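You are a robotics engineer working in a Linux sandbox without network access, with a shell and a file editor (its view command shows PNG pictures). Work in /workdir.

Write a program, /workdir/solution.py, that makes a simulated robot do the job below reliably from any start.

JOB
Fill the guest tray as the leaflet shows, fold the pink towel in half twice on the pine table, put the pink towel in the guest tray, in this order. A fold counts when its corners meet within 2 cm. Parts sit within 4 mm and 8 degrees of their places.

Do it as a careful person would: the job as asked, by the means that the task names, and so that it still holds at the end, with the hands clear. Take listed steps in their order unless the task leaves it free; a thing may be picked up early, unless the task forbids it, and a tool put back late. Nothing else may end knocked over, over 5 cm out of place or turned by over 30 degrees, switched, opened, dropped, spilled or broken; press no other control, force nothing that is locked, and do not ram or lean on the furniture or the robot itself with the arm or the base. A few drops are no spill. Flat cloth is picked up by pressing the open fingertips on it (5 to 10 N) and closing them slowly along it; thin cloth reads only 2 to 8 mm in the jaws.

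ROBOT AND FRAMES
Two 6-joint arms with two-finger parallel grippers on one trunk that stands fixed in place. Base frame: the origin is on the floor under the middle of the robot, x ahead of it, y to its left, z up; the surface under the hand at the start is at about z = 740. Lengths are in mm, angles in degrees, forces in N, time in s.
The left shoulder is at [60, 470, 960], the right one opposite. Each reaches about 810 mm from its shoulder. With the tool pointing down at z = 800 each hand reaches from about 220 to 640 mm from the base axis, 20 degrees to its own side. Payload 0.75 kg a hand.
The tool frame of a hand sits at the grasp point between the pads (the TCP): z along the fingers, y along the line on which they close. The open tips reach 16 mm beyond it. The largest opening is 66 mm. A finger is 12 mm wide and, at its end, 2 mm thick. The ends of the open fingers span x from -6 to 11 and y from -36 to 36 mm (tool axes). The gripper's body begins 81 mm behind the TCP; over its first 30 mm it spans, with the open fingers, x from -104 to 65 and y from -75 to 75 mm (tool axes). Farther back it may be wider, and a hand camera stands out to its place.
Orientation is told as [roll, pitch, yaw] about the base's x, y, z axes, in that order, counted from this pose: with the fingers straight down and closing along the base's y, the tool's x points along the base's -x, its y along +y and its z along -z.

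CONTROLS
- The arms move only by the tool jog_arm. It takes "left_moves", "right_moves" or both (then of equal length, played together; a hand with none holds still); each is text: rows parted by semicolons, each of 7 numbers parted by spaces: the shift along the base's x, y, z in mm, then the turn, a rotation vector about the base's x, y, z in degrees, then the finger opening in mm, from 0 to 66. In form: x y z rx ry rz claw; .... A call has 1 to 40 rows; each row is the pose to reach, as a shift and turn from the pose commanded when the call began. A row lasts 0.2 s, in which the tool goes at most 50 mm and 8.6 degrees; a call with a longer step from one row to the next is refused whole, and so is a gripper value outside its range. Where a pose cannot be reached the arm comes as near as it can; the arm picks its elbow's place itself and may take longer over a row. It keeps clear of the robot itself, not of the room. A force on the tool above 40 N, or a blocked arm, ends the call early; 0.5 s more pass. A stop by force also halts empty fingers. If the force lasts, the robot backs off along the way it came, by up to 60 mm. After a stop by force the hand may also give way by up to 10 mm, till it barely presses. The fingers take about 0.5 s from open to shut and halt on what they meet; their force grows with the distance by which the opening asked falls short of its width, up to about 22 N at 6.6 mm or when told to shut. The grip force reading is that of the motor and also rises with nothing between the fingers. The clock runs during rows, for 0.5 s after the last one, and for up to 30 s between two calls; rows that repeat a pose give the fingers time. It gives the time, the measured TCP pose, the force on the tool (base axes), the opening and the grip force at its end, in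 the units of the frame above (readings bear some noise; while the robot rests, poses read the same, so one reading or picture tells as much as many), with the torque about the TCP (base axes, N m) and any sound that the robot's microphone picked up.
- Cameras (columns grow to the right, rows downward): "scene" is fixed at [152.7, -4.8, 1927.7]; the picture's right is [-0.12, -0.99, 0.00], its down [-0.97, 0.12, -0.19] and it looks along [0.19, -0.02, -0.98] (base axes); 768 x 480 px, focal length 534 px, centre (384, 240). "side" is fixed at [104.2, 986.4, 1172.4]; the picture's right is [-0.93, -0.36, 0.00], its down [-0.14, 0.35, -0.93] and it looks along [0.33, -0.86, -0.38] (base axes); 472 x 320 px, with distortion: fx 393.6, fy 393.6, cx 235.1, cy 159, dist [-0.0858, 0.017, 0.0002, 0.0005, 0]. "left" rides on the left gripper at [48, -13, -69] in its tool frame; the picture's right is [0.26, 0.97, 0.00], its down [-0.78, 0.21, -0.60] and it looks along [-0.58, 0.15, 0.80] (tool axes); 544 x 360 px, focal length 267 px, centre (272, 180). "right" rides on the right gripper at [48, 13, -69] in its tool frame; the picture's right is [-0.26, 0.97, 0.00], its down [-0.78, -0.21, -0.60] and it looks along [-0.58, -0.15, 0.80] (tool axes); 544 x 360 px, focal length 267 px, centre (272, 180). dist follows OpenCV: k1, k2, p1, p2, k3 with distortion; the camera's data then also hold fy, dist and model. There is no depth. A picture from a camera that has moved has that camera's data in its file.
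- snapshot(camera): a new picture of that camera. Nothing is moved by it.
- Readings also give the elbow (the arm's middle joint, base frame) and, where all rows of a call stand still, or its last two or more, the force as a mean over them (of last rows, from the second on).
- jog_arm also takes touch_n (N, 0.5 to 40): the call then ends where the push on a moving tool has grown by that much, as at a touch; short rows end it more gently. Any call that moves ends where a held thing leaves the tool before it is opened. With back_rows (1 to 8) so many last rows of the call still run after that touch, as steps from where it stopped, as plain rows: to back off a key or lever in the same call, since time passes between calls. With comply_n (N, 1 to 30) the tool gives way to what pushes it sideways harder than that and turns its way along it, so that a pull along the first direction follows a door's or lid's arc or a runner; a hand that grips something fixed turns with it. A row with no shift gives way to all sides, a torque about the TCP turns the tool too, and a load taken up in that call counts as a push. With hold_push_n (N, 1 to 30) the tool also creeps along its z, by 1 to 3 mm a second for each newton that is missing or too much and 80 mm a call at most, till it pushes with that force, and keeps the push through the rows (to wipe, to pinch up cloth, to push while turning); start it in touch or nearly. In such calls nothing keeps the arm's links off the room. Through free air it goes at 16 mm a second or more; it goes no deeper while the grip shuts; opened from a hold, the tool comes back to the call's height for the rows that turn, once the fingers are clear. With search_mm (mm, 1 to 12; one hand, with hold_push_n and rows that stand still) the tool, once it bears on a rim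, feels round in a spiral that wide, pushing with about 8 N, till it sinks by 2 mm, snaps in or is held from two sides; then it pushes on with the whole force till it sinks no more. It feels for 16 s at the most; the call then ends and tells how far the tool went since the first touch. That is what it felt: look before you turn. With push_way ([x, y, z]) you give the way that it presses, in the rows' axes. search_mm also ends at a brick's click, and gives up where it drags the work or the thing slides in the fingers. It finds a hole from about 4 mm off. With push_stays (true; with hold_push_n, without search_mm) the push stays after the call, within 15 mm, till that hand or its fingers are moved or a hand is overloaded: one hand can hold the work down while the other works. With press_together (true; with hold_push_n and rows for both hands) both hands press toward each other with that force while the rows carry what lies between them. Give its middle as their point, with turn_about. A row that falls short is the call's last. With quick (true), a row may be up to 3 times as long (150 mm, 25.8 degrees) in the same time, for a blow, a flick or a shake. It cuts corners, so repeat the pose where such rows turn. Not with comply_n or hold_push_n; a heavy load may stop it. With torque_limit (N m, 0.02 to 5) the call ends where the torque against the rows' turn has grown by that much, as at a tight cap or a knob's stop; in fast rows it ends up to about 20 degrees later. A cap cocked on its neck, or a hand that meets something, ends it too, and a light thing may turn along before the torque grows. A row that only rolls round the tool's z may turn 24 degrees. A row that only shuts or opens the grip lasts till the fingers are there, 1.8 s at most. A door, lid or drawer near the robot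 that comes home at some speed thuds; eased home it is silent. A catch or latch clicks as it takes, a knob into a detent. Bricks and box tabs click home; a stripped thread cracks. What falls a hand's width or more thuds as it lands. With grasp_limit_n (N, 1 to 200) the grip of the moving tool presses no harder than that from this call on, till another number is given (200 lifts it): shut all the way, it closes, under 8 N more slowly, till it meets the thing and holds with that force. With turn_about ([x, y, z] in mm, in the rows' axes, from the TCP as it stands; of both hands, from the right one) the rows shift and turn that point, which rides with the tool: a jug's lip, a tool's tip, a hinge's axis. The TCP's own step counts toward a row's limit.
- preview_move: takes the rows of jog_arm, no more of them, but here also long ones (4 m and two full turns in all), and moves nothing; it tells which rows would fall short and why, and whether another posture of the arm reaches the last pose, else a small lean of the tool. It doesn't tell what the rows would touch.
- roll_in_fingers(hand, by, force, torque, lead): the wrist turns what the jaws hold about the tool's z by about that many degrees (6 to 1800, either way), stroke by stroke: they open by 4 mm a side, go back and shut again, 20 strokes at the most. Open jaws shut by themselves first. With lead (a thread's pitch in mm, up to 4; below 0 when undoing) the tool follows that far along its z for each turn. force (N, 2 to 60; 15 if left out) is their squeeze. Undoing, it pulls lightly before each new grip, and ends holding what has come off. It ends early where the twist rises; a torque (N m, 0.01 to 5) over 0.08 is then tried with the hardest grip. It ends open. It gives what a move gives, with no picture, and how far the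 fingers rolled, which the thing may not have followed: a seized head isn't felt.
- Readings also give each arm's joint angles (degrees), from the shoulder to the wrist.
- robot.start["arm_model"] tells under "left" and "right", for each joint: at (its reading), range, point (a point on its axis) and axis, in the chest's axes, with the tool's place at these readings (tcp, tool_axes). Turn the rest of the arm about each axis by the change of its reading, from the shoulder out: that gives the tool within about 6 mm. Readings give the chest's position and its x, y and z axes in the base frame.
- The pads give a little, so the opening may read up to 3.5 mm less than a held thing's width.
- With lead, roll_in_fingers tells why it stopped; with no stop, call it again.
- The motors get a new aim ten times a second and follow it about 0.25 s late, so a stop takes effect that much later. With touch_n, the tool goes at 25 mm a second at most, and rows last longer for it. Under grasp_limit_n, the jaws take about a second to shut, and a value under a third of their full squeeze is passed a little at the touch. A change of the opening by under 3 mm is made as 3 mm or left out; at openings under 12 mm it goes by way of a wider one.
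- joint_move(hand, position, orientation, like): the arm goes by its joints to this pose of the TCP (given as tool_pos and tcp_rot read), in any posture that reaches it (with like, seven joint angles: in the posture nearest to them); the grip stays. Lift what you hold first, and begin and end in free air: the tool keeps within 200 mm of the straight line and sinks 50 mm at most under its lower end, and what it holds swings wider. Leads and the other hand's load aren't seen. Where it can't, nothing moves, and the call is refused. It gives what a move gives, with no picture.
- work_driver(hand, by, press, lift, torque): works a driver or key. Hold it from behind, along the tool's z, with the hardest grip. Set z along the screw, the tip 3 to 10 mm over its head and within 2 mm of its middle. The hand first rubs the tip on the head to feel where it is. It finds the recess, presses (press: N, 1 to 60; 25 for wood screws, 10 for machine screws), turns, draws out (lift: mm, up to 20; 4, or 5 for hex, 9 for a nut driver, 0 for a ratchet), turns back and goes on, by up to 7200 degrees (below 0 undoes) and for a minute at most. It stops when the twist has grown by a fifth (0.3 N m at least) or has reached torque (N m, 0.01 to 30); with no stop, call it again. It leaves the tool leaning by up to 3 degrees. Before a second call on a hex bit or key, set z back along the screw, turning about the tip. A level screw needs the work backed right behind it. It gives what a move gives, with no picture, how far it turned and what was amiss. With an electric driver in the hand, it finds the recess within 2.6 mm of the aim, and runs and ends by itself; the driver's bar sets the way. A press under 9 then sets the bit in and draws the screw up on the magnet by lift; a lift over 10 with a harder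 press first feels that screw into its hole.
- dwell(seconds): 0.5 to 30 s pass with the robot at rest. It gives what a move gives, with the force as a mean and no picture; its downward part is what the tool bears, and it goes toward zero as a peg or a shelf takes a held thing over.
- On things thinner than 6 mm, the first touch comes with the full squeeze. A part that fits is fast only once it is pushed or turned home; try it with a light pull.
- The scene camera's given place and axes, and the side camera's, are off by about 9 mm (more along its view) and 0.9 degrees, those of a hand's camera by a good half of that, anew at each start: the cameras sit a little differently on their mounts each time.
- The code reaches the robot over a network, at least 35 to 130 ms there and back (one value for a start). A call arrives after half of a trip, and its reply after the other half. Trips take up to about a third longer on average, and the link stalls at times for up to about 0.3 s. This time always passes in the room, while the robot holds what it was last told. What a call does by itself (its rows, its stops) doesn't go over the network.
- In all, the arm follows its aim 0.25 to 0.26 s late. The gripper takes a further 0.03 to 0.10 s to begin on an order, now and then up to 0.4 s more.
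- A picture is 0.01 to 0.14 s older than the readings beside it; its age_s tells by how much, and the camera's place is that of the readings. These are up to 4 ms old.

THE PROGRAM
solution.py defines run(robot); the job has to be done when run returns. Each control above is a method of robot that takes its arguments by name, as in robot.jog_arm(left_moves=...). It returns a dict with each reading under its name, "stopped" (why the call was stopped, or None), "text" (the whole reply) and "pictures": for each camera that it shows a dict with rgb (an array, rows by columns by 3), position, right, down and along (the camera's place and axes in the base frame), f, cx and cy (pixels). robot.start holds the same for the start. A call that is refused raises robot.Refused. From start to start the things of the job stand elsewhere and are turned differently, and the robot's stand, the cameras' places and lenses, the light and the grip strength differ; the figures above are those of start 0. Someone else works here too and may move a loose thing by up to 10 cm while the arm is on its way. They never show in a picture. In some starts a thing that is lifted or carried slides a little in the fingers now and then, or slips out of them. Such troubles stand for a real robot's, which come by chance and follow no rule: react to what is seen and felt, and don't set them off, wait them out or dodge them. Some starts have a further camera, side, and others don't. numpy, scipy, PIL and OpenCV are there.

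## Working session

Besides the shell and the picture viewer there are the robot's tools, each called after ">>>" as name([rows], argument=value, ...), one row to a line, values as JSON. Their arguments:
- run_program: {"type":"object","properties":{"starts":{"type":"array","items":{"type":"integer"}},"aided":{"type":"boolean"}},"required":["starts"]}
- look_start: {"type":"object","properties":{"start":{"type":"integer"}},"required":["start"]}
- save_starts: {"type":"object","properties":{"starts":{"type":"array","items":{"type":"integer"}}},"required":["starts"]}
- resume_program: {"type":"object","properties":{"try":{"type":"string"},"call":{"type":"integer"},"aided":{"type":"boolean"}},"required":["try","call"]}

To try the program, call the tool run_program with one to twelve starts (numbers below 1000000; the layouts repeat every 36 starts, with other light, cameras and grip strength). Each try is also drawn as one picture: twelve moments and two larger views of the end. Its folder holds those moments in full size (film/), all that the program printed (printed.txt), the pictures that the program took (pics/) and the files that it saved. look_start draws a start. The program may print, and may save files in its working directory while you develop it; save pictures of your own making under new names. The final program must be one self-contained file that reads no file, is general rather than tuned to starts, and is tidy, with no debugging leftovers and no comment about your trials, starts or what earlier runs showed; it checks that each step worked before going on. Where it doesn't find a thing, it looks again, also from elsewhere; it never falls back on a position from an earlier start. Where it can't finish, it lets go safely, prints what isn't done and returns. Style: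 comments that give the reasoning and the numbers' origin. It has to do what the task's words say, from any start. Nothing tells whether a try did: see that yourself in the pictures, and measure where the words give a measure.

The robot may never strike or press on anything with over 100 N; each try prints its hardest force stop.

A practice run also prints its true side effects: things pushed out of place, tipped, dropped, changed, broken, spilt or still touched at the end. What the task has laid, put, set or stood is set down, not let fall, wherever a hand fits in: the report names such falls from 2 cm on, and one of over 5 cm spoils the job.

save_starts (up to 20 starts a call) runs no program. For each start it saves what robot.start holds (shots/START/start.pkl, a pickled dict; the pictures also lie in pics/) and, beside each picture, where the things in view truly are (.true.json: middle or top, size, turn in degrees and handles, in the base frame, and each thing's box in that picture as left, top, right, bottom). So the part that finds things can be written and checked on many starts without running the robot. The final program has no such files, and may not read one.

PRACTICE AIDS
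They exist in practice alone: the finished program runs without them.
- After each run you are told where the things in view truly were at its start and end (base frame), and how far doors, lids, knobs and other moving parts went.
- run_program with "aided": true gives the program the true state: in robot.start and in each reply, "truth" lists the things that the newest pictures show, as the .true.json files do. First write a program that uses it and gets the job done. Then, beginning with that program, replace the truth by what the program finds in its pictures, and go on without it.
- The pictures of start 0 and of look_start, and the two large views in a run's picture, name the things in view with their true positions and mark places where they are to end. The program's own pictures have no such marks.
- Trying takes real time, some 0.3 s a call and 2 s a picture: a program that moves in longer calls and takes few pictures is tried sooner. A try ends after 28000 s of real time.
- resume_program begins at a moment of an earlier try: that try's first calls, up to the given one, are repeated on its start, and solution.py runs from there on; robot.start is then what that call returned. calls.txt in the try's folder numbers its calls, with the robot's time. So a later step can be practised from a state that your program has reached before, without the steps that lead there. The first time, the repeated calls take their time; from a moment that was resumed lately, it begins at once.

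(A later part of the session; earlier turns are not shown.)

```bash
cd /workdir; cat src/10_motion.py src/20_shapes.py src/60_cloth.py
```

```text
import copy
import itertools

import cv2
import numpy as np
from scipy import ndimage, optimize
from scipy.spatial import ConvexHull
from scipy.spatial.transform import Rotation

TABLE_Z = 740.0
UP = np.array([0.0, 0.0, 1.0])


class Failed(Exception):
    """A step that did not work out; the message says which."""


# --------------------------------------------------------------------------
# Geometry and kinematics
# --------------------------------------------------------------------------

DOWN = np.diag([-1.0, 1.0, -1.0])    # tool axes at roll = pitch = yaw = 0
# Link sizes, read off robot.start["arm_model"].
UPPER_ARM = np.array([60.0, 0.0, 300.0])
FOREARM = 300.0
WRIST_TO_TCP = 199.7
TIP = 16.0                           # the fingertips reach this far past the TCP
OPEN = 66.0


def unit(v):
    v = np.asarray(v, float)
    return v / (np.linalg.norm(v, axis=-1, keepdims=True) + 1e-12)


def norm(v):
    return float(np.linalg.norm(v))


def wrap(angle, period=360.0):
    return (angle + period / 2) % period - period / 2


def heading(v):
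    return float(np.degrees(np.arctan2(v[1], v[0])))


def toward(angle):
    a = np.radians(angle)
    return np.array([np.cos(a), np.sin(a), 0.0])


def at_height(p, z):
    return np.array([p[0], p[1], z], float)


def rot_z(angle):
    c, s = np.cos(np.radians(angle)), np.sin(np.radians(angle))
    return np.array([[c, -s, 0], [s, c, 0], [0, 0, 1]])


def rot_y(angle):
    c, s = np.cos(np.radians(angle)), np.sin(np.radians(angle))
    return np.array([[c, 0, s], [0, 1, 0], [-s, 0, c]])


def rot_vec(v):
    return cv2.Rodrigues(np.radians(np.asarray(v, float)))[0]


def turn_between(a, b):
    """Rotation vector in degrees, base axes, that takes axes a to axes b."""
    return Rotation.from_matrix(b @ a.T).as_rotvec(degrees=True)


def tool_axes(yaw, tilt=0.0, spin=0.0):
    """Fingers lean by tilt toward the heading yaw. Without spin they close
    level, across that heading, and the hand's camera looks along it."""
    return rot_z(yaw) @ rot_y(-tilt) @ rot_z(spin) @ DOWN


class Hand:
    """One arm: its kinematics, what has been learnt about its errors, and
    its latest readings."""

    def __init__(self, name, start):
        self.name = name
        self.side = 1 if name == "left" else -1
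        self.shoulder = (np.array(start["arm_model"][name]["point"][1])
                         + start["chest position"])
        self.zero = np.zeros(6)          # true joint angles minus read ones
        self.shift = np.zeros(3)         # the shoulder's true place minus the told one
        self.lag_bias = np.zeros((2, 6))
        self.forward = np.ones(6, int)   # the way that each joint last went
        self.extra = np.zeros(6)         # the lag that lag_band did not foresee, last time in free air
        self.opening = OPEN              # as commanded
        self.read(start)
        self.command = self.q            # the joint angles of the commanded pose
        self.in_step = False             # whether that is known exactly

    def read(self, reply):
        axes = Rotation.from_euler("xyz", reply[self.name + "_tcp_rot"], degrees=True).as_matrix() @ DOWN
        rough = np.delete(reply[self.name + "_joint angles"], 2)
        # The tool's pose is told more finely than the joints, except with the arm straight.
        fine = self.joints(reply[self.name + "_tool_pos"] + self.shift, axes, rough)
        self.q = fine if fine is not None and np.abs(fine - rough).max() < 1 else rough
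        self.width = reply[self.name + "_width"]
        self.force = np.array(reply[self.name + "_contact_force"])

    def chain(self, q):
        """Elbow, wrist, TCP and tool axes at the joint angles q."""
        axes = rot_z(-self.side * q[0]) @ rot_y(q[1])
        elbow = self.shoulder + axes @ UPPER_ARM
        axes = axes @ rot_y(q[2])
        wrist = elbow + FOREARM * axes[:, 2]
        axes = axes @ rot_z(-self.side * q[3]) @ rot_y(q[4]) @ rot_z(-self.side * q[5])
        return elbow, wrist, wrist + WRIST_TO_TCP * axes[:, 2], axes

    def tool(self, q):
        return self.chain(q)[2:]

    def joints(self, p, axes, like=None):
        """Joint angles for a tool pose, elbow up, or None beyond the reach."""
        w = np.asarray(p) - WRIST_TO_TCP * axes[:, 2] - self.shoulder
        d, upper = norm(w), norm(UPPER_ARM)
        if not 60 < d < upper + FOREARM:
            return None
        aim = np.degrees(np.arctan2(norm(w[:2]), w[2]))
        lift = aim - np.degrees(np.arccos((upper ** 2 + d * d - FOREARM ** 2) / (2 * upper * d))
                                + np.arctan2(UPPER_ARM[0], UPPER_ARM[2]))
        fore = aim + np.degrees(np.arccos((FOREARM ** 2 + d * d - upper ** 2) / (2 * FOREARM * d)))
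        m = (rot_z(heading(w)) @ rot_y(fore)).T @ axes
        roll, pitch = heading(m[:, 2]), np.degrees(np.arccos(np.clip(m[2, 2], -1, 1)))
        spin = heading(((rot_z(roll) @ rot_y(pitch)).T @ m)[:, 0])
        s = -self.side
        q = np.array([s * heading(w), lift, fore - lift, s * roll, pitch, s * spin])
        if like is not None and abs(wrap(q[3] - like[3])) > 90:
            q[3:] = wrap(q[3] + 180), -q[4], wrap(q[5] + 180)    # the mirrored wrist
        return q

    def can_reach(self, p, axes):
        """Within the joint ranges of arm_model by a margin, and off the
        straight elbow and straight wrist, where small moves need large turns."""
        q = self.joints(p, axes)
        if q is None:
            return False
        q = q - self.zero
        return bool(-45 < q[1] < 66 and 42 < q[2] < 160 and abs(q[3]) < 100
                    and 10 < q[4] < 120 and abs(q[5]) < 168)

    def can_pass(self, p, axes):
        """Whether rows may lead through this pose. Near a straight wrist the arm would flip over."""
        q = self.joints(p, axes)
        return q is None or bool(q[2] < 165 and abs(q[3]) < 110 and q[4] > 9)

    def leaned(self, p, axes):
        """These tool axes, leant away from the shoulder no more than it takes
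        to bring p within reach. The wrist then comes up to 200 mm nearer."""
        outward = unit(np.asarray(p) - self.shoulder)
        pivot = unit(np.cross(axes[:, 2], outward))
        for angle in np.arange(0, np.degrees(np.arccos(np.clip(axes[:, 2] @ outward, -1, 1))) + 1):
            leant = rot_vec(angle * pivot) @ axes
            q = self.joints(p, leant)
            if q is not None and q[1] - self.zero[1] < 67.5 and q[2] > 39:
                return leant
        raise Failed("the %s hand cannot reach %s" % (self.name, np.round(p)))

    def pose(self):
        """Where the TCP truly is, and the tool's axes."""
        return self.tool(self.q + self.zero)

    @property
    def place(self):
        return self.pose()[0]

    @property
    def axes(self):
        return self.pose()[1]

    def bearing(self, p):
        return heading(np.asarray(p)[:2] - self.shoulder[:2])

    def between(self, a, b, t):
        """A fraction t of the way from pose a to pose b. The tool turns the
        way round that keeps the wrist off its stop, which lies straight back."""
        first, last = (wrap(heading(axes[:, 1]) - 90 - self.bearing(p)) + self.bearing(p) for p, axes in (a[:2], b[:2]))
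        rest = turn_between(rot_z(last - first) @ a[1], b[1])
        return a[0] + t * (b[0] - a[0]), rot_vec(t * rest) @ rot_z(t * (last - first)) @ a[1]

    def lag_band(self, q):
        """Command minus angle at which each joint slides backward (row 0) and
        forward (row 1). Measured by stepping the joints to and fro; the
        shoulder's share grows with the lever of the arm's weight."""
        elbow, wrist = self.chain(q)[:2]
        lever = norm((elbow - self.shoulder)[:2]) + norm((wrist - self.shoulder)[:2])
        return self.lag_bias + [[-0.17, -0.5 - 0.0033 * lever, -0.6, -0.17, -0.33, -0.12],
                                [0.17, 0.3 - 0.00103 * lever, 0.18, 0.17, 0.02, 0.2]]


def blend(a, b, t):
    """The pose a fraction t of the straight way from pose a to pose b."""
    return a[0] + t * (np.asarray(b[0]) - a[0]), rot_vec(t * turn_between(a[1], b[1])) @ a[1]


def rows_needed(a, b, step, turn=7.0):
    return max(1, int(np.ceil(max(norm(np.asarray(b[0]) - a[0]) / step, norm(turn_between(a[1], b[1])) / turn))))


class Rig:
    """Moves the hands through true poses and takes pictures."""

    def __init__(self, robot):
        self.robot = robot
        self.left, self.right = Hand("left", robot.start), Hand("right", robot.start)
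        self.hands = (self.left, self.right)
        self.stopped, self.short = None, False

    def note(self, reply):
        for hand in self.hands:
            hand.read(reply)
        self.stopped = reply["stopped"]
        self.short = "hand out of reach" in reply["text"]    # which ends the call for both hands
        self.time = reply["time"]

    def jump(self, hand, p, axes):
        """Go by the joints to a pose in free air. Unlike the rows, this order
        is absolute, so afterwards the commanded pose is known exactly."""
        command = hand.joints(p, hand.leaned(p, axes)) - hand.zero
        p, axes = hand.tool(command)
        angles = Rotation.from_matrix(axes @ DOWN).as_euler("xyz", degrees=True)
        try:
            self.note(self.robot.joint_move(hand=hand.name, position=(p - hand.shift).tolist(),
                                            orientation=angles.tolist(), like=np.insert(command, 2, 0).tolist()))
        except self.robot.Refused as refusal:
            raise Failed(str(refusal)) from None
        hand.command, hand.in_step, hand.extra = command, not self.stopped, np.zeros(6)

    def play(self, paths, free=True, **options):
        """Run each hand through its list of poses, one pose a row; a third
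        entry in a pose sets the opening. Every joint is commanded ahead of
        its aim by the lag at which it begins to slide, since the dead band
        would otherwise cost up to 25 mm at the tool. `free` says that nothing
        is touched, so that the lag at the end can be learnt from."""
        commands, ends, each = {}, {}, np.arange(6)
        for hand, path in paths.items():
            q, last = hand.q, hand.place
            commands[hand] = [(*hand.tool(hand.command), hand.opening)]
            for pose in path:
                aim = hand.joints(pose[0], hand.leaned(pose[0], pose[1]), q + hand.zero) - hand.zero
                # Turning back costs more in accuracy than a quarter of a degree is worth.
                goes = np.abs(aim - q) > np.where((aim > q) == hand.forward, 0.1, 0.25)
                hand.forward, q = np.where(goes, aim > q, hand.forward), np.where(goes, aim, q)
                hand.extra, last = hand.extra * np.exp(-norm(pose[0] - last) / 200), pose[0]
                command = aim + hand.lag_band(aim)[hand.forward, each] + hand.extra
                commands[hand].append((*hand.tool(command), pose[2] if len(pose) > 2 else commands[hand][-1][2]))
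            ends[hand] = (command, np.abs(aim - hand.q) > 1)
        self.send(commands, options)
        for hand, (command, moved) in ends.items():
            hand.command = command
            if self.stopped:
                # The command was cut short and has been set to where the tool is.
                hand.command, hand.in_step = hand.q, False
            elif self.short or options.get("hold_push_n"):
                # The robot has changed the command, to keep clear of itself or to keep up the push.
                hand.command, hand.in_step = hand.q + hand.lag_band(hand.q)[hand.forward, each], False
            elif free:
                unforeseen = command - hand.q - hand.lag_band(hand.q)[hand.forward, each]
                if hand.in_step:
                    learnt = 0.2 * moved * np.clip(unforeseen, -0.6, 0.6)
                    hand.lag_bias[hand.forward, each] += learnt
                else:    # most likely the command was not what it was taken for
                    learnt = 0.7 * moved * unforeseen
                    hand.command = command - learnt
                hand.extra = np.clip(unforeseen - learnt, -1.5, 1.5)

    def send(self, commands, options):
        """Send lists of commanded poses, each beginning with the present one."""
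        fine = {hand: poses[:1] for hand, poses in commands.items()}
        stretch = 3 if options.get("quick") else 1
        for k in range(1, len(next(iter(commands.values())))):
            # A row may go 50 mm and 8.6 degrees at most.
            n = max(rows_needed(c[k - 1], c[k], 49 * stretch, 8.4 * stretch) for c in commands.values())
            for hand, c in commands.items():
                fine[hand] += [(*blend(c[k - 1], c[k], i / n), c[k][2]) for i in range(1, n + 1)]
        for first in range(0, len(next(iter(fine.values()))) - 1, 40):
            rows = {}
            for hand, poses in fine.items():
                p0, axes0, _ = poses[first]
                part = poses[first + 1:first + 41]
                rows[hand.name + "_moves"] = "; ".join(
                    " ".join("%.3f" % v for v in (*(p - p0), *turn_between(axes0, axes), opening))
                    for p, axes, opening in part)
                hand.opening = part[-1][2]
            self.note(self.robot.jog_arm(**rows, **options))
            if self.stopped:
                return

    def move(self, goals, step=35.0, free=True, **options):
        """Move in straight lines through each hand's list of poses, the hands
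        in step, by about `step` mm a row, easing into the last pose."""
        paths = {hand: [] for hand in goals}
        last = {hand: hand.pose() for hand in goals}
        legs = len(next(iter(goals.values())))
        for k in range(legs):
            n = max(rows_needed(last[hand], poses[k], step) for hand, poses in goals.items())
            parts = np.arange(1, n + 1) / n
            if k == legs - 1 and max(norm(poses[k][0] - last[hand][0]) for hand, poses in goals.items()) > 12 * n:
                parts = np.insert(parts, n - 1, 1 - 0.3 / n)
            for hand, poses in goals.items():
                paths[hand] += [blend(last[hand], poses[k], t) + tuple(poses[k][2:]) for t in parts]
                last[hand] = poses[k]
        self.play(paths, free, **options)

    def expect(self, goals):
        """Make sure that the last move ran to its end and got there."""
        if self.stopped:
            raise Failed(self.stopped)
        for hand, pose in goals.items():
            if norm(hand.place - pose[0]) > 25:
                raise Failed("the %s hand fell short of its aim" % hand.name)

    def approach(self, hand, pose):
        """Come down onto a pose from 16 mm above and a little aside, so that
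        the shoulder's joints and the elbow all arrive in a definite direction."""
        wrist = pose[0] - WRIST_TO_TCP * pose[1][:, 2] - hand.shoulder
        aside = rot_z(heading(wrist)) @ [4.5 if wrist[2] > 0 else -4.5, 4, 0]
        self.play({hand: [(pose[0] + height * UP + share * aside, pose[1])
                          for height, share in ((14, 1), (16, 1), (9, 0.5), (3, 0), (0, 0))]})

    def settle(self, hand, pose, within=1.0, tries=3):
        """Approach a pose again until the hand is no further off than `within`,
        or twice that in height; returns how far off it is. A joint that turns back
        for a small step misses by up to 5 mm, but the same approach repeats to 0.7 mm."""
        for left in range(tries, -1, -1):
            off = norm((hand.place - pose[0]) * [1, 1, 0.5])
            if off <= within or not left:
                return off
            self.approach(hand, pose)

    def grip(self, openings, rows=1, relax=False, **options):
        """Change the openings evenly over some rows. The arms keep their push or,
        to relax, give it up. The gripper leaves out steps of under 3 mm."""
        commands, ends = {}, {}
        for hand, opening in openings.items():
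            ends[hand] = hand.q + hand.lag_band(hand.q).mean(0) if relax else hand.command
            first = np.clip(hand.width if opening > hand.opening else hand.opening, 0, OPEN)
            commands[hand] = [(*hand.tool(hand.command), hand.opening)] + [(*hand.tool(ends[hand]), hand.opening)] * relax
            commands[hand] += [(*hand.tool(ends[hand]), w) for w in np.linspace(first, opening, rows + 1)[1:]]
        self.send(commands, options)
        for hand, command in ends.items():
            hand.command, hand.in_step = (hand.q, False) if self.stopped else (command, hand.in_step)


# --------------------------------------------------------------------------
# The things' shapes, in mm, each about the middle of its foot
# --------------------------------------------------------------------------

def ring(z, half_x, half_y=None, corner=None):
    """Points round a level circle, or round a rectangle with rounded corners."""
    half_y = half_x if half_y is None else half_y
    corner = half_x if corner is None else corner
    a = np.radians(np.arange(5.625, 360, 11.25))
    return np.stack([np.sign(np.cos(a)) * (half_x - corner) + corner * np.cos(a),
                     np.sign(np.sin(a)) * (half_y - corner) + corner * np.sin(a), np.full(len(a), z)], 1)


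class Piece:
    """A convex piece of a thing, whose outline shows as an edge of `colour`.
    The points `cut` close it where the thing goes on, so no edge is sought there."""

    def __init__(self, colour, points, cut=()):
        self.colour = colour
        self.points = np.vstack([*points, *cut])
        self.cut = np.arange(len(self.points)) >= sum(map(len, points))

    def beyond(self, normal, level):
        """What is left of it beyond a plane, or None."""
        depth = self.points @ normal - level
        if depth.min() >= 0 or depth.max() <= 0:
            return self if depth.min() >= 0 else None
        kept, lost = depth > 0, depth <= 0
        t = (depth[kept, None] / (depth[kept, None] - depth[lost]))[..., None]
        crossings = (self.points[kept, None] * (1 - t) + self.points[lost] * t).reshape(-1, 3)
        return Piece(self.colour, [self.points[kept & ~self.cut]], [self.points[kept & self.cut], crossings])


def bottle(colour):
    # The white label hides the colour below z = 38.
    return [Piece(colour, [ring(56, 15), ring(64, 10.5)], [ring(38, 15)]),
            Piece(colour, [ring(78, 10.5), ring(79, 9.7)], [ring(64, 10.5)])]


def finger_section(side, width, back):
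    """The corners of a finger's cross-section so far back from its tip, in
    tool axes. It is a wedge; the slopes come from its outline at five openings."""
    return np.array([[x, side * (width / 2 + y), TIP - back]
                     for x in (-2.5 - 0.365 * back, 7.5 + 0.193 * back) for y in (0.1 * back, 1.6 + 0.447 * back)])


def finger_pair(width):
    return [Piece("dark", [finger_section(side, width, 0)], [finger_section(side, width, 30)]) for side in (-1, 1)]


# The tray's pockets: middle, then half sizes and corner radius. They are cut into a board at z = 12.
BOARD_Z, POCKET_Z, TRAY_HEIGHT = 12.0, 5.0, 24.0
TRAY_HALF = np.array([140.0, 146.0])
POCKETS = {"soap dish": ((-78.0, -95.9), (44.4, 30.1, 0.5)), "tumbler": ((89.8, -95.9), (28.5,)),
           "guest shampoo": ((11.9, -117.5), (16.5,)), "guest lotion": ((11.9, -74.4), (16.5,))}
# The two compartments inside the walls: the middle of each one's floor, and its half sizes.
BOARD = (np.array([0.0, -95.5, BOARD_Z]), np.array([131.5, 42.0]))
TOWEL_BAY = (np.array([0.0, 47.0, POCKET_Z]), np.array([133.0, 92.0]))

SHAPES = {
    "guest tray": [Piece("dark", [ring(z, *TRAY_HALF, 0.5) for z in (0, TRAY_HEIGHT)])]
    + [Piece("dark", [ring(BOARD_Z, *size) + [*middle, 0]]) for middle, size in POCKETS.values()],
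    "soap dish": [Piece("white", [ring(20, 42.5, 28, 8.6), ring(19, 43, 28.5, 9.1)], [ring(10, 42.5, 28, 8.6)])],
    "guest soap": [Piece("yellow", [ring(z, 33 - k, 20 - k, 6 - k) for z, k in ((0, 4), (1.2, 1.2), (4, 0), (20, 0), (22.8, 1.2), (24, 4))])],
    # The tumbler's lower wall mirrors the wood and is no use.
    "tumbler": [Piece("teal", [ring(87.5, 28)], [ring(65, 27.5)])],
    "guest shampoo": bottle("orange"),
    "guest lotion": bottle("purple"),
}
# Each thing as one convex solid that stands on z = 0.
SOLIDS = {name: np.vstack([piece.points for piece in pieces] + [pieces[0].points * [1, 1, 0]])
          for name, pieces in SHAPES.items()}


# --------------------------------------------------------------------------
# The towel in pictures
# --------------------------------------------------------------------------

LENGTH, WIDTH, LAYER = 432.0, 272.0, 6.0     # of the towel, measured lying flat
DIAGONAL = np.hypot(LENGTH, WIDTH)
AHEAD, LEFT = np.eye(3)[:2]


def level(v):
    return unit(np.asarray(v) * [1, 1, 0])


class Corner:
    """A corner of cloth that lies so thick, and the ways that its two edges run."""

    def __init__(self, place, edges, thickness):
        self.place, self.edges, self.thickness = place, np.array(edges), thickness

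    @property
    def inward(self):
        return unit(self.edges.sum(0))

    def edge_offsets(self, view, points, outward, reach):
        """How far outside each point the pink ends, and whether that is clear to see."""
        line = np.arange(-reach - 6, reach + 6.1, 0.5)
        # An edge shows its foot to an eye outside it, and else its top.
        height = 1 if (view.pose()[0] - self.place) @ outward > 0 else self.thickness
        uv = view.project(points[:, None] + line[:, None] * outward + height * UP)
        pink = sample(view.likeness("pink"), uv)
        bare = (1 - pink) * (sample(np.float32(grown(view.likeness("robot"), 1)), uv) < 0.5)
        pink, bare = (ndimage.uniform_filter1d(v * view.within(uv, 0), 10) for v in (pink, bare))
        fall = pink[:, :-10] * bare[:, 10:]
        weight = np.maximum(fall - 0.7 * fall.max(1, keepdims=True), 1e-9)
        return weight @ line[5:-5] / weight.sum(1), fall.max(1) > 0.4

    def fit(self, view, reach, lengths=(90, 90)):
        """Fit a line to so much of each edge, and move to where they cross. A curled
        tip is thus taken as if it lay flat. Returns how many edges were found."""
        lines, count = [], 0
        for edge, other, length in zip(self.edges, self.edges[::-1], lengths):
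            outward = unit(edge * (edge @ other) - other)
            along = np.arange(10, length + 1, 2.0)
            offsets, found = self.edge_offsets(view, self.place + along[:, None] * edge, outward, reach)
            terms, line = np.stack([np.ones(len(along)), along], 1), np.zeros(2)
            if found.sum() >= 8:
                line[0] = np.median(offsets[found])
                for noise in (6, 4, 2, 1.5, 1.5):
                    weights = found / (1 + ((offsets - terms @ line) / noise) ** 2)
                    # A short piece tells little of the slope, so that is drawn toward the old one.
                    line = np.linalg.solve(terms.T @ (weights[:, None] * terms) + np.diag([0, 400]), terms.T @ (weights * offsets))
                good = (found & (np.abs(offsets - terms @ line) < 2.5)).sum() >= max(8, 0.6 * found.sum())
                line, count = line * good, count + good
            lines.append((self.place + line[0] * outward, unit(edge + line[1] * outward)))
        (a, u), (b, v) = lines
        self.place, self.edges = a + u * np.cross(b - a, v)[2] / np.cross(u, v)[2], np.array([u, v])
        return count


class Shape:
    """The towel's outline in a picture of the scene camera, as points on the table."""

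    def __init__(self, view):
        self.view = view
        pink = np.uint8(cv2.resize(view.likeness("pink"), None, fx=3, fy=3) > 0.5)
        pink = cv2.morphologyEx(pink, cv2.MORPH_OPEN, np.ones((7, 7)))
        outlines = [view.hit((contour[:, 0] - 1) / 3, TABLE_Z + LAYER / 2) * [1, 1, 0] + TABLE_Z * UP
                    for contour in cv2.findContours(pink, cv2.RETR_EXTERNAL, cv2.CHAIN_APPROX_NONE)[0]]
        areas = [cv2.contourArea(np.float32(points[:, :2])) * (150 < points[:, 0].mean() < 950) for points in outlines]
        if max(areas, default=0) < 4000:
            raise Failed("the towel is not to be seen")
        self.outline, self.area = outlines[np.argmax(areas)], max(areas)

    def tip(self, way):
        """The outline's farthest point in a direction, and the way into the cloth from there."""
        reach = self.outline @ way
        k = reach.argmax()
        points = np.roll(self.outline, -k, axis=0)
        beyond = np.nonzero(np.linalg.norm(points - points[0], axis=1) > 45)[0]
        chord = level(points[beyond[0]] - points[beyond[-1]])
        inward = np.cross(UP, chord)
        inward *= -np.sign(inward @ way)
        near = np.vstack([points[:beyond[0]], points[beyond[-1]:]])
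        depth = near @ inward
        return near[depth < depth.min() + 3].mean(0), inward

    def has(self, corner, reach=30):
        """Fit a corner that is known to within `reach`, and tell whether the cloth fills it."""
        corner.fit(self.view, reach)
        fitted = corner.fit(self.view, 12) == 2 and abs(corner.edges[0] @ corner.edges[1]) < 0.4
        # Blur and curl round a corner off by up to 10 mm; a dog-ear takes more.
        corner.gap = np.linalg.norm(self.outline - corner.place, axis=1).min()
        return fitted and np.linalg.norm(self.outline - corner.place, axis=1).min() < 13

    def corners(self, thickness):
        """The corners of the rectangle round it, each fitted to its own edges: near right,
        far right, far left and near left. One that the cloth does not fill is None."""
        box = cv2.boxPoints(cv2.minAreaRect(np.float32(self.outline[:, :2])))
        box = np.array([at_height(p, TABLE_Z) for p in sorted(box, key=lambda p: heading(p - box.mean(0)))])
        corners = [Corner(box[k], [unit(box[j] - box[k]) for j in (k - 1, (k + 1) % 4)], thickness) for k in range(4)]
        return [corner if self.has(corner) else None for corner in corners]
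```

```bash
cd /workdir; cat src/40_table.py; cat dev/hooks.py dev/show.py dev/main.py dev/build.sh dev/top.py dev/offt.py dev/ts.sh
```

```text
# --------------------------------------------------------------------------
# The table: what stands on it, and how the hands get about above it
# --------------------------------------------------------------------------

CELL = 4.0
CORNER = np.array([120.0, -800.0])       # of the map, whose rows run along x
GROUND = np.stack(np.meshgrid(CORNER[0] + CELL * np.arange(200), CORNER[1] + CELL * np.arange(400), [TABLE_Z],
                              indexing="ij"), -1)[:, :, 0]
HEAP_HEIGHT, LEAFLET_HEIGHT = 65.0, 270.0


def cells(points):
    """The map's (row, column) under each point."""
    return tuple(np.clip(((points[..., :2] - CORNER) / CELL).round().astype(int), 0, np.array(GROUND.shape[:2]) - 1).T)


def hull_mask(rows, columns):
    mask = np.zeros(GROUND.shape[:2], np.uint8)
    return cv2.fillConvexPoly(mask, cv2.convexHull(np.stack([columns, rows], 1).astype(np.int32)), 1) > 0


def gripper_points(hand, width):
    """Points all over the gripper, in tool axes: the fingers, the underside
    of the body as the robot's description gives it, and the camera."""
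    fingers = [finger_section(side, width, back) for side in (-1, 1) for back in (0, 8, 16, 25, 35, 50, 65, 80, 97)]
    body = [[x, y, -81] for x in np.linspace(-104, 65, 12) for y in np.linspace(-75, 75, 11) if abs(y) < 35 or abs(x) < 45]
    camera = np.array(list(itertools.product((-16, 0, 16), repeat=3))) + [54, -14 * hand.side, -74]
    return np.vstack(fingers + [body, camera, ring(-120, 55)[::2], ring(-160, 50)[::2]])


class Table:
    """Keeps a map of heights and moves the hands clear of it."""

    def __init__(self, robot):
        self.rig = Rig(robot)
        self.world = World(self.rig)
        self.things = self.world.things
        self.tray = self.things["guest tray"]
        self.top = self.towel = self.leaflet = np.zeros(GROUND.shape[:2], bool)

    def heights(self, without=(), margin=8.0, heap=HEAP_HEIGHT):
        """The height of what is in the way at each cell, widened by a margin."""
        heights = np.maximum(self.towel * heap, self.leaflet * LEAFLET_HEIGHT)
        for thing in self.things.values():
            if thing.local is not None and thing not in without and not thing.holder:
                own = hull_mask(*cells(thing.corners())) * (thing.corners()[:, 2].max() - TABLE_Z)
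                for middle, half in (BOARD, TOWEL_BAY) if thing is self.tray else ():
                    own[hull_mask(*cells((ring(0, *half, 1) + middle) @ thing.local[1].T + thing.place))] = middle[2]
                heights = np.maximum(heights, own)
        size = 2 * int(margin / CELL) + 1
        return TABLE_Z + cv2.dilate(heights, cv2.getStructuringElement(cv2.MORPH_ELLIPSE, (size, size)))

    def bulk(self, hand):
        """The gripper and what it holds, as points in tool axes."""
        held = [thing.solid @ thing.local[1].T + thing.local[0] for thing in self.things.values() if thing.holder is hand]
        return np.vstack([gripper_points(hand, hand.width)] + held)

    @staticmethod
    def clearance(points, pose, heights):
        points = points @ pose[1].T + pose[0]
        return (points[:, 2] - heights[cells(points)]).min()

    def route(self, hand, goal, clear, heights):
        """Three poses on one level that lead to over the goal. The level is as
        low as is safe, and a load goes round tall things, so that it falls least if it slips."""
        points, start = self.bulk(hand), hand.pose()
        half = hand.between(start, goal, 0.5)

        def through(via):
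            poses = [blend(a, b, t) for a, b in ((start, via), (via, goal)) for t in np.linspace(0, 1, 25)]
            level = max(pose[0][2] + clear - self.clearance(points, pose, heights) for pose in poses)
            poses = [raised(pose, max(0, level - pose[0][2])) for pose in poses]
            awkward = sum(not hand.can_pass(*pose) for pose in poses[2:-2:3])
            return level + 0.1 * (norm(via[0] - start[0]) + norm(goal[0] - via[0])) + 1000 * awkward, [poses[0], poses[25], poses[-1]]

        routes = [through(half)]
        if routes[0][0] > 1500 or any(thing.holder is hand for thing in self.things.values()):
            spots = GROUND[::10, ::10][ndimage.binary_erosion(self.top, iterations=8)[::10, ::10]] + (half[0][2] - TABLE_Z) * UP
            routes += [through((spot, half[1])) for spot in spots
                       if norm(spot - half[0]) < 0.6 * norm(goal[0] - start[0]) and hand.can_reach(spot, half[1])]
        return min(routes, key=lambda route: route[0])[1]

    def travel(self, goals, clear=15.0, step=40.0):
        """Bring each hand to its pose: straight up, across, and straight down."""
        heights = self.heights(margin=16)
        self.rig.move({hand: self.route(hand, goal, clear, heights) + [goal] for hand, goal in goals.items()}, step)
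        self.rig.expect(goals)

    def park(self, *hands):
        """Beside the shoulders, where the arms hide nothing from the scene camera."""
        goals = {hand: (np.array([230, 630 * hand.side, 1020.0]), tool_axes(20 * hand.side))
                 for hand in hands or self.rig.hands}
        away = {hand: goal for hand, goal in goals.items() if norm(hand.place - goal[0]) > 40}
        if away:
            heights = self.heights(margin=16)
            self.rig.move({hand: self.route(hand, goal, 40, heights) + [goal] for hand, goal in away.items()}, 48)
        for hand, goal in goals.items():
            if not hand.in_step or norm(hand.place - goal[0]) > 40 or abs(hand.q[3]) > 90:
                self.rig.jump(hand, *goal)

    def overview(self):
        """Park, and map the table from the scene camera. Returns the view."""
        self.park()
        view = self.world.look("scene")
        uv = view.project(GROUND)
        wood, pink, white = ((sample(view.likeness(colour), uv) > 0.5) & view.within(uv, 0) for colour in ("wood", "pink", "white"))
        self.top = hull_mask(*np.nonzero(blobs(ndimage.binary_opening(wood, iterations=3))[0]))
        self.towel = np.any(blobs(ndimage.binary_opening(pink, iterations=2), 100) + [np.zeros_like(pink)], axis=0)
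        # The leaflet is the one white thing on the table of over 100 square centimetres.
        sheets = blobs(ndimage.binary_opening(white & ndimage.binary_erosion(self.top, iterations=3)), 10000 / CELL ** 2)
        self.leaflet = hull_mask(*np.nonzero(sheets[0])) if sheets else np.zeros_like(white)
        return view

    def look_pose(self, hand, target, tool, distance):
        """A pose with these tool axes from which the target shows just beyond the fingertips."""
        eye, axes = self.world.cameras[hand.name].local
        return target - tool @ (eye + distance * axes @ unit([0, -0.3, 1])), tool

    def follow(self, view, thing, near=None):
        """Fit a thing where it was, or else find it where it has got to."""
        return thing.local is not None and self.world.fit(view, thing) or self.world.find(view, thing, near)

    def survey(self):
        """Find the things, then let each hand look at them from several sides,
        which tells the filter the arm's errors."""
        rig, world = self.rig, self.world
        for hand in rig.hands:
            rig.jump(hand, at_height(hand.place, max(hand.place[2], 1020)), hand.axes)
        view = self.overview()
        for thing in self.things.values():
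            world.find(view, thing)
        parts = [thing.place for thing in self.things.values() if thing is not self.tray and thing.local is not None]
        if self.tray.local is None or not parts:
            raise Failed("the tray and its parts are not to be seen")
        targets = {rig.left: np.mean(parts, axis=0), rig.right: self.tray.place}
        with_fingers = set()
        for turn, tilt, distance in ((0, 0, 360), (55, 12, 340), (10, -18, 300), (-55, 10, 340), (-10, 32, 330)):
            poses = {hand: self.look_pose(hand, target, tool_axes(hand.bearing(target) + turn * hand.side, tilt), distance)
                     for hand, target in targets.items()}
            self.travel(poses, 50)
            for hand in rig.hands:
                view = world.look(hand.name)
                if hand not in with_fingers and world.find_fingers(view):
                    with_fingers.add(hand)
                for thing in self.things.values():
                    if thing.local is not None:
                        world.fit(view, thing, least=0.35)
        if len(with_fingers) < 2:
            raise Failed("a hand's camera does not show its fingers")

# ---- dev hooks
import pickle, time, traceback, os
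np.set_printoptions(linewidth=200,suppress=True,precision=1)
_log=open(os.environ.get('LOGFILE','log.txt'),'w')
def log(*a): print(*a,file=_log,flush=True)
def truth(r,name='pink towel'):
    for t in r.get('truth',[]):
        if t['name']==name and 'top' not in t: return t
class _Rec(list):
    f=None
    def append(s,e):
        if 'LOGFILE' not in os.environ:
            s.f=s.f or open('log.pkl','wb'); pickle.dump(e,s.f); s.f.flush()
        list.append(s,None)
REC=_Rec(); TRUTH={}; CALLS=[]
class Recorder:
    def __init__(s,robot): s.r=robot; s.start=robot.start; s.Refused=robot.Refused; CALLS.append(('start',{},robot.start))
    def __getattr__(s,n):
        def f(**k):
            r=getattr(s.r,n)(**k); CALLS.append((n,k,{a:b for a,b in r.items() if a!='pictures'}))
            for t in r.get('truth') or []:
                if 'top' not in t: TRUTH[t['name']]=t
            if r.get('stopped'): log('STOP',r['stopped'])
            return r
        return f
def _rec_look(self,name):
    r=self.rig.robot.snapshot(camera=name); h=self.cameras[name].holder
    REC.append(dict(cam=name,pic=r['pictures'][name],q=h and h.q.copy(),width=h and h.width,truth=r.get('truth'),time=getattr(self.rig,'time',0)))
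    log('LOOK',len(REC)-1,name,'t=%.1f'%getattr(self.rig,'time',0),'call',len(CALLS)-1)
    return self.take_in(name,r['pictures'][name])
World.look=_rec_look
def err(t):
    T=TRUTH.get(t.name)
    if T is None or t.local is None: return ''
    p,A=t.pose(); c=p+A[:,2]*t.solid[:,2].max()/2
    return 'err %s%s tilt %.1f/%s'%(c-T['centre'],' yaw %.1f'%wrap(t.yaw-T['yaw']-90,180) if 'soap' in t.name or 'tray' in t.name else '',np.degrees(np.arccos(min(1,A[2,2]))),T.get('tilt'))
_fit=World.fit; ONFIT=[]
def _log_fit(self,view,thing,*a,**k):
    self.last=None; ok=_fit(self,view,thing,*a,**k); L=self.last
    if L: log('   fit',thing.name,ok,'%d/%d/%d chi %.1f sd %.2f'%(L['good'].sum(),L['shown'].sum(),len(L['good']),L['chi'],L['misfit'][L['good']].std() if L['good'].any() else 9),err(thing) if ok else '')
    for f in ONFIT: f(self,view,thing,ok,L)
    return ok
World.fit=_log_fit
def guarded(main):
    def run(robot):
        try: main(Recorder(robot))
        except Failed as e: print('FAILED',e); log('FAILED',e)
        except Exception as e: log(traceback.format_exc()); print('CRASH',repr(e)[:200])
        finally:
            if 'LOGFILE' not in os.environ: pickle.dump(CALLS,open('calls.pkl','wb'))
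    return run
# checkpoints for resume_program
class _P(pickle.Pickler):
    def persistent_id(s,o):
        if isinstance(o,Recorder): return ('robot','')
        if isinstance(o,type) and globals().get(o.__name__) is o and o.__module__==Table.__module__: return ('class',o.__name__)
class _U(pickle.Unpickler):
    def persistent_load(s,p): return s.robot if p[0]=='robot' else globals()[p[1]]
BASE=[0]
def checkpoint(name,obj):
    n=BASE[0]+len(CALLS)-1; log('CHECKPOINT',name,'call',n,'t',obj.rig.time)
    if 'LOGFILE' not in os.environ:
        with open('ck_%s.pkl'%name,'wb') as f: _P(f).dump((n,obj))
def restore(robot,path):
    u=_U(open(path,'rb')); u.robot=robot; n,obj=u.load(); BASE[0]=n; return obj
def film(T,*cams):
    for c in cams:
        if c=='side' and not getattr(T,'side',True): continue
        try: r=T.rig.robot.snapshot(camera=c)
        except T.rig.robot.Refused: T.side=False; continue
        h=T.world.cameras[c].holder if c!='side' else None
        REC.append(dict(cam=c,pic=r['pictures'][c],q=h and h.q.copy(),width=h and h.width,truth=r.get('truth'),time=T.rig.time))
    t=TRUTH.get('pink towel'); L,R=T.rig.hands
    log('FILM',len(REC)-1,'t%.0f'%T.rig.time,t and (np.int32(t['own_corners']).tolist(),t['lies_open']),'L',L.place.round(),L.width,'R',R.place.round(),R.width)
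    return t and np.array(t['own_corners'])
def corners_(): return np.array(TRUTH['pink towel']['own_corners']) if 'pink towel' in TRUTH else None
def cerr(corner):
    c=corners_()
    if c is None: return ''
    d=corner.place-c; d=d[np.linalg.norm(d[:,:2],axis=1)<35]
    return 'err %s'%np.int32(d.round()).tolist()
def show(T,n):
    if 'pink towel' in TRUTH and not n.startswith(('STEP','strung','tri')): film(T,'scene')
    c=corners_(); t=''
    if c is not None:
        D=np.linalg.norm((c[:,None]-c)[...,:2],axis=2); o=np.argsort(c[:,2]+1e3*(c[:,1]>c[:,1].min()+120)); c=c[o]
        t='open %.2f '%TRUTH['pink towel']['lies_open']
        if D.max()<70: t+='stack %s %s max %.0f'%(np.int32(c[0]).tolist(),np.int32(c[1:]-c[0]).tolist(),D.max())
        elif np.sort(D,1)[:,1].max()<60: t+='pairs %s %s'%(np.int32(c[1]-c[0]).tolist(),np.int32(c[3]-c[2]).tolist())
        else: t+=str(np.int32(c).tolist())
    log(n,'t%.0f'%T.rig.time,t,[h.width for h in T.rig.hands])
@guarded
def run(robot):
    T=Table(robot); T.side='side' in robot.start['pictures']
    T.survey(); F=Filler(T); F.fill(); checkpoint('filled',T); log('FILLED',T.rig.time)
    Folder(T).work(); show(T,'DONE'); F.fill(); print('done',T.rig.time)
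#!/bin/bash
# build.sh [dev files appended after hooks]
cd /workdir; if [ $# -gt 0 ]; then cat src/*.py dev/hooks.py dev/show.py "$@" > solution.py; else cat src/*.py > solution.py; fi; python3 -m py_compile solution.py
# top.py run key starts... : top-down crops of the scene pictures that precede log lines beginning with key -> view/a.png
import sys,re
exec(open('/workdir/dev/offt.py').read())
run,keys=sys.argv[1:3]; keys=tuple(keys.split(',')); S=float(os.environ.get('S',.4)); ims=[]
gx,gy=np.meshgrid(np.arange(660,200,-1/S),np.arange(560,-120,-1/S),indexing='ij'); G=np.stack([gx,gy,gx*0+743],-1)
for s in sys.argv[3:]:
    s,_,sel=s.partition(':')
    D=recs(f'{run}_start{s}'); cks=sorted(glob.glob(f'/workdir/runs/{run}_start{s}/ck_*.pkl')) or [os.environ['CK']]; T=restore(None,cks[0]); T=getattr(T,'table',T); n=None; mine=[]
    for l in open(f'/workdir/runs/{run}_start{s}/log.txt'):
        if l.startswith(('LOOK','FILM')) and D[int(l.split()[1])]['cam']=='scene': n=int(l.split()[1])
        if l.strip().startswith(keys):
            v=mkview(T,D[n]); uv=v.project(G).astype(np.float32)
            im=cv2.remap(D[n]['pic']['rgb'][...,::-1].copy(),uv[...,0],uv[...,1],cv2.INTER_CUBIC)
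            c=tc(D[n])
            for k,p in enumerate(c if c is not None else []): cv2.putText(im,str(k),(int((560-p[1])*S)-4,int((660-p[0])*S)+4),0,.4,(255,0,0))
            cv2.putText(im,'%s#%d %s'%(s,n,' '.join(l.split()[:2])[:16]),(2,11),0,.4,(0,0,0)); mine.append(im)
    ims+=eval('mine[%s]'%sel.replace('-',':')) if sel else mine
    del D
cols=int(1640//ims[0].shape[1]); h,w=ims[0].shape[:2]
M=np.zeros(((len(ims)+cols-1)//cols*h,min(cols,len(ims))*w,3),np.uint8)
for k,i in enumerate(ims): M[k//cols*h:k//cols*h+h,k%cols*w:k%cols*w+w]=i
cv2.imwrite('/workdir/view/a.png',M); print(len(ims))
import os,sys,pickle,types
os.environ['LOGFILE']='/dev/stdout'
import glob
src=''.join(open(f).read() for f in sorted(glob.glob('/workdir/src/*.py')))+open('/workdir/dev/hooks.py').read()
exec(compile(src,'built','exec'),globals())
def load(run,ck):
    return restore(None,f'/workdir/runs/{run}/ck_{ck}.pkl')
def recs(run):
    f=open(f'/workdir/runs/{run}/log.pkl','rb'); out=[]
    while True:
        try: e=pickle.load(f)
        except EOFError: return out
        if isinstance(e,list): return e
        out.append(e)
def tc(r):
    t=[t for t in r['truth'] or [] if t['name']=='pink towel']
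    return np.array(t[0]['own_corners']) if t else None
def mkview(T,r):
    cam=T.world.cameras[r['cam']]
    if cam.holder: cam.holder.q=r['q']; cam.holder.width=r['width']
    return View(r['pic'],cam)
#!/bin/bash
# ts.sh run starts : very short towel story
r=$1; shift; for s in "$@"; do echo "== $s"; sed -n '/^FILLED\|^RESUMED/,$p' /workdir/runs/${r}_start$s/log.txt | python3 -c "
import sys,re
out=''
for l in sys.stdin:
    l=l.strip()
    if l.startswith('LOOK'): n=l.split()[1]
    elif l.startswith('STEP'): out+='\n#%s f%s a%s %s'%(n,l.split()[2],l.split()[4],re.search(r'\[.*?\]',l).group().replace('None','-').replace(' ',''))+(' '+re.search(r'(pairs|stack).*?\] ?(max \d+)? ?(?=\[[0-9.]+, [0-9.]+\]$)',l).group().replace(' ','') if re.search('pairs|stack',l) else '')
    elif l.startswith('strung'): out+=' s'+l.split()[1]
    elif l.startswith('triangle'): out+=' T'+l.split()[1]
    elif l.startswith('closed'): out+=' '+'/'.join(re.findall(r'\(([0-9.]+),',l))
    elif l.startswith('FAILED'): out+=' !'+l[7:45]
    elif l.startswith('variant'): out+=' v'+l.split()[1]
    elif l.startswith('TRIAL'): out+='t'
    elif l.startswith('STOP'): out+=' STOP'
    elif l.startswith('half'): out+=' half'+''.join(x[0] for x in re.findall('True|False',l))
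    elif l.startswith('inspect'): out+=' i'+l.split()[2]
    elif l.startswith('DONE'): out+='\nDONE '+l[5:].replace(', ',',')
    elif l.startswith('Traceback'): out+=' CRASH'
print(out.strip())
"; done
```

```bash
cd /workdir; S=.6 python3 dev/top.py 030 "triangle" 14:0-2 15:0-2 17:0-2 18:0-2 19:0-2 20:0-2 21:0-2 22:0-2 2>&1 | tail -1; sed -n 1,175p src/30_vision.py
```

```text
15


# --------------------------------------------------------------------------
# Pictures
# --------------------------------------------------------------------------

def ramp(v, low, high):
    return np.clip((v - low) / (high - low), 0, 1)


def grown(mask, px):
    return cv2.dilate(mask.astype(np.uint8), cv2.getStructuringElement(cv2.MORPH_ELLIPSE, (2 * px + 1,) * 2)) > 0


def blobs(mask, least=1):
    """The mask's connected parts of at least so many pixels, largest first."""
    count, labels, stats, _ = cv2.connectedComponentsWithStats(mask.astype(np.uint8))
    areas = stats[1:, cv2.CC_STAT_AREA]
    return [labels == k + 1 for k in np.argsort(-areas)[:25] if areas[k] >= least]


def sample(image, uv):
    return ndimage.map_coordinates(image, [uv[..., 1], uv[..., 0]], order=1, mode="nearest")


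def compose(a, b):
    """The pose b, given in the frame a, in the frame that a is given in."""
    return a[0] + a[1] @ b[0], a[1] @ b[1]


def relative(a, b):
    """The pose b as seen from the pose a."""
    return a[1].T @ (b[0] - a[0]), a[1].T @ b[1]


def inverse(a):
    return -a[1].T @ a[0], a[1].T


def raised(pose, by):
    return pose[0] + by * UP, pose[1]


def given_pose(picture):
    axes = np.array([picture["right"], picture["down"], picture["along"]], float).T
    return np.array(picture["position"], float), Rotation.from_matrix(axes).as_matrix()


class Body:
    """A camera or a thing. Its pose is kept in the base frame or, while it
    has a holder, in that hand's tool frame."""

    def __init__(self, name, pose=None, holder=None):
        self.name, self.local, self.holder = name, pose, holder
        self.pieces = SHAPES.get(name)
        self.solid = SOLIDS.get(name)
        self.handled = False

    def nudged(self, d):
        return self.local[0] + d[:3], rot_vec(d[3:]) @ self.local[1]

    def pose(self):
        return compose(self.holder.pose(), self.local) if self.holder else self.local

    @property
    def place(self):
        return self.pose()[0]

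    @property
    def yaw(self):
        return heading(self.pose()[1][:, 0])

    @property
    def upright(self):
        return self.pose()[1][2, 2] > 0.7

    def corners(self):
        """The points of its solid, in the base frame."""
        p, axes = self.pose()
        return self.solid @ axes.T + p


class View:
    """One picture. Colours are taken as log ratios and counted from the
    wood's, which cancels the camera's cast, the light and the shadows."""

    def __init__(self, picture, camera):
        self.camera, self.hand = camera, camera.holder
        self.f = picture["f"]
        self.centre = np.array([picture["cx"], picture["cy"]]) - 0.5
        self.q = self.hand and self.hand.q
        self.rgb = picture["rgb"]
        r, g, b = self.planes = cv2.split(cv2.GaussianBlur(self.rgb.astype(np.float32), (0, 0), 0.6) + 8)
        tones = np.stack([np.log(r / g), np.log(b / g), np.log((r + g + b) / 3)])
        self.size = np.array(r.shape[::-1])
        if camera.wood is None:
            camera.wood = self.wood_tones(tones)
        self.red, self.blue, self.light = tones - camera.wood[:, None, None]
        self.maps = {}

    def wood_tones(self, tones):
        """The commonest warm, light colour on the table ahead of the robot."""
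        uv = np.stack(np.meshgrid(*map(np.arange, self.size)), -1)
        ground = self.hit(uv, TABLE_Z)
        ahead = (np.abs(ground[..., 0] - 580) < 300) & (np.abs(ground[..., 1]) < 550)
        warm = ahead & (tones[0] - tones[1] > 0.2) & (tones[1] < -0.1)
        return np.median(tones[:, warm & (tones[2] > np.median(tones[2, warm]) - 0.2)], axis=1)

    def likeness(self, colour):
        """How much each pixel has of a colour, mostly from 0 to 1. The limits
        lie between the clusters that the things form in (red, blue, light)."""
        if colour not in self.maps:
            red, blue, light = self.red, self.blue, self.light
            self.maps[colour] = np.float32({
                "dark": lambda: -1.5 * np.exp(light),
                "brown": lambda: ramp(light, -0.3, -0.6) * ramp(red, -0.1, 0.0) * ramp(blue, 0.6, 0.45),
                "white": lambda: ramp(blue - red, 0.05, 0.45) * ramp(red, 0.06, -0.04) * ramp(red, -0.55, -0.35)
                * ramp(light, -0.9, -0.55),
                "yellow": lambda: ramp(blue, -0.05, -0.35) * ramp(red + 0.15 * blue, 0.08, -0.02),
                "orange": lambda: ramp(red - blue, 0.1, 0.5) * ramp(red, -0.04, 0.04) * ramp(blue, 0.05, -0.05)
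                * ramp(light, -1.5, -1.0),
                "teal": lambda: ramp(red, -0.2, -0.7) * ramp(blue, 0.0, 0.2),
                "purple": lambda: ramp(blue - 0.7 * np.abs(red - 0.08), 0.3, 0.7),
                "pink": lambda: ramp(blue, 0.05, 0.3) * ramp(red, -0.05, 0.07) * ramp(blue - 0.7 * red, 0.62, 0.5)
                * ramp(light + 2 * blue + red, 0.15, 0.5),
                "robot": lambda: (light < -0.7) & (red < 0.03) & (red > -0.45) & (blue > 0.1) & (blue < 0.6),
                "wood": lambda: (np.abs(red) < 0.12) & (np.abs(blue - 0.02) < 0.16) & (light > -0.7),
            }[colour]())
        return self.maps[colour]

    def sharpen(self, uv, normals):
        """A likeness puts an edge up to 2 px toward its darker side. This is the
        way from there, along the normal, to where the plain colours change."""
        line, way = np.arange(-2, 2.01, 0.5), np.zeros(len(uv))
        for _ in range(3):
            at = uv[:, None] + (way[:, None] + line)[..., None] * normals[:, None]
            change = np.diff(np.stack([sample(plane, at) for plane in self.planes], -1), axis=1)
            weight = np.maximum(np.einsum("ijk,ik->ij", change, change.sum(1)), 1e-3) ** 2
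            way = np.clip(way + weight @ (line[1:] - 0.25) / weight.sum(1), -2, 2)
        return way

    def carrier(self, d=0.0):
        return self.hand.tool(self.q + self.hand.zero + d) if self.hand else (np.zeros(3), np.eye(3))

    def pose(self):
        return compose(self.carrier(), self.camera.local)

    def pixels(self, points):
        """Where points given in the camera's own frame appear."""
        return points[..., :2] / np.maximum(points[..., 2:], 1.0) * self.f + self.centre

    def project(self, points):
        eye, axes = self.pose()
        return self.pixels((np.asarray(points) - eye) @ axes)

    def hit(self, uv, z):
        """Where the rays through these pixels come down to the height z."""
        eye, axes = self.pose()
        flat = (np.asarray(uv, float) - self.centre) / self.f
        rays = np.concatenate([flat, np.ones_like(flat[..., :1])], -1) @ axes.T
        return eye + rays * (z - eye[2]) / np.minimum(rays[..., 2:], -1e-3)

    def within(self, uv, margin=3):
        return ((uv > margin) & (uv < self.size - 1 - margin)).all(-1)

    def outline(self, pieces, pose):
        """Points along the outlines of a thing at this pose in the camera's
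        frame: in the thing's frame, with their outward normals in the picture."""
        hulls, points, normals = [], [], []
        for piece in pieces:
            piece = piece.beyond(pose[1][2], 8 - pose[0][2])
            if piece is None:
                continue
            uv = self.pixels(piece.points @ pose[1].T + pose[0])
            order = cv2.convexHull(uv.astype(np.float32), returnPoints=False)[:, 0]
```

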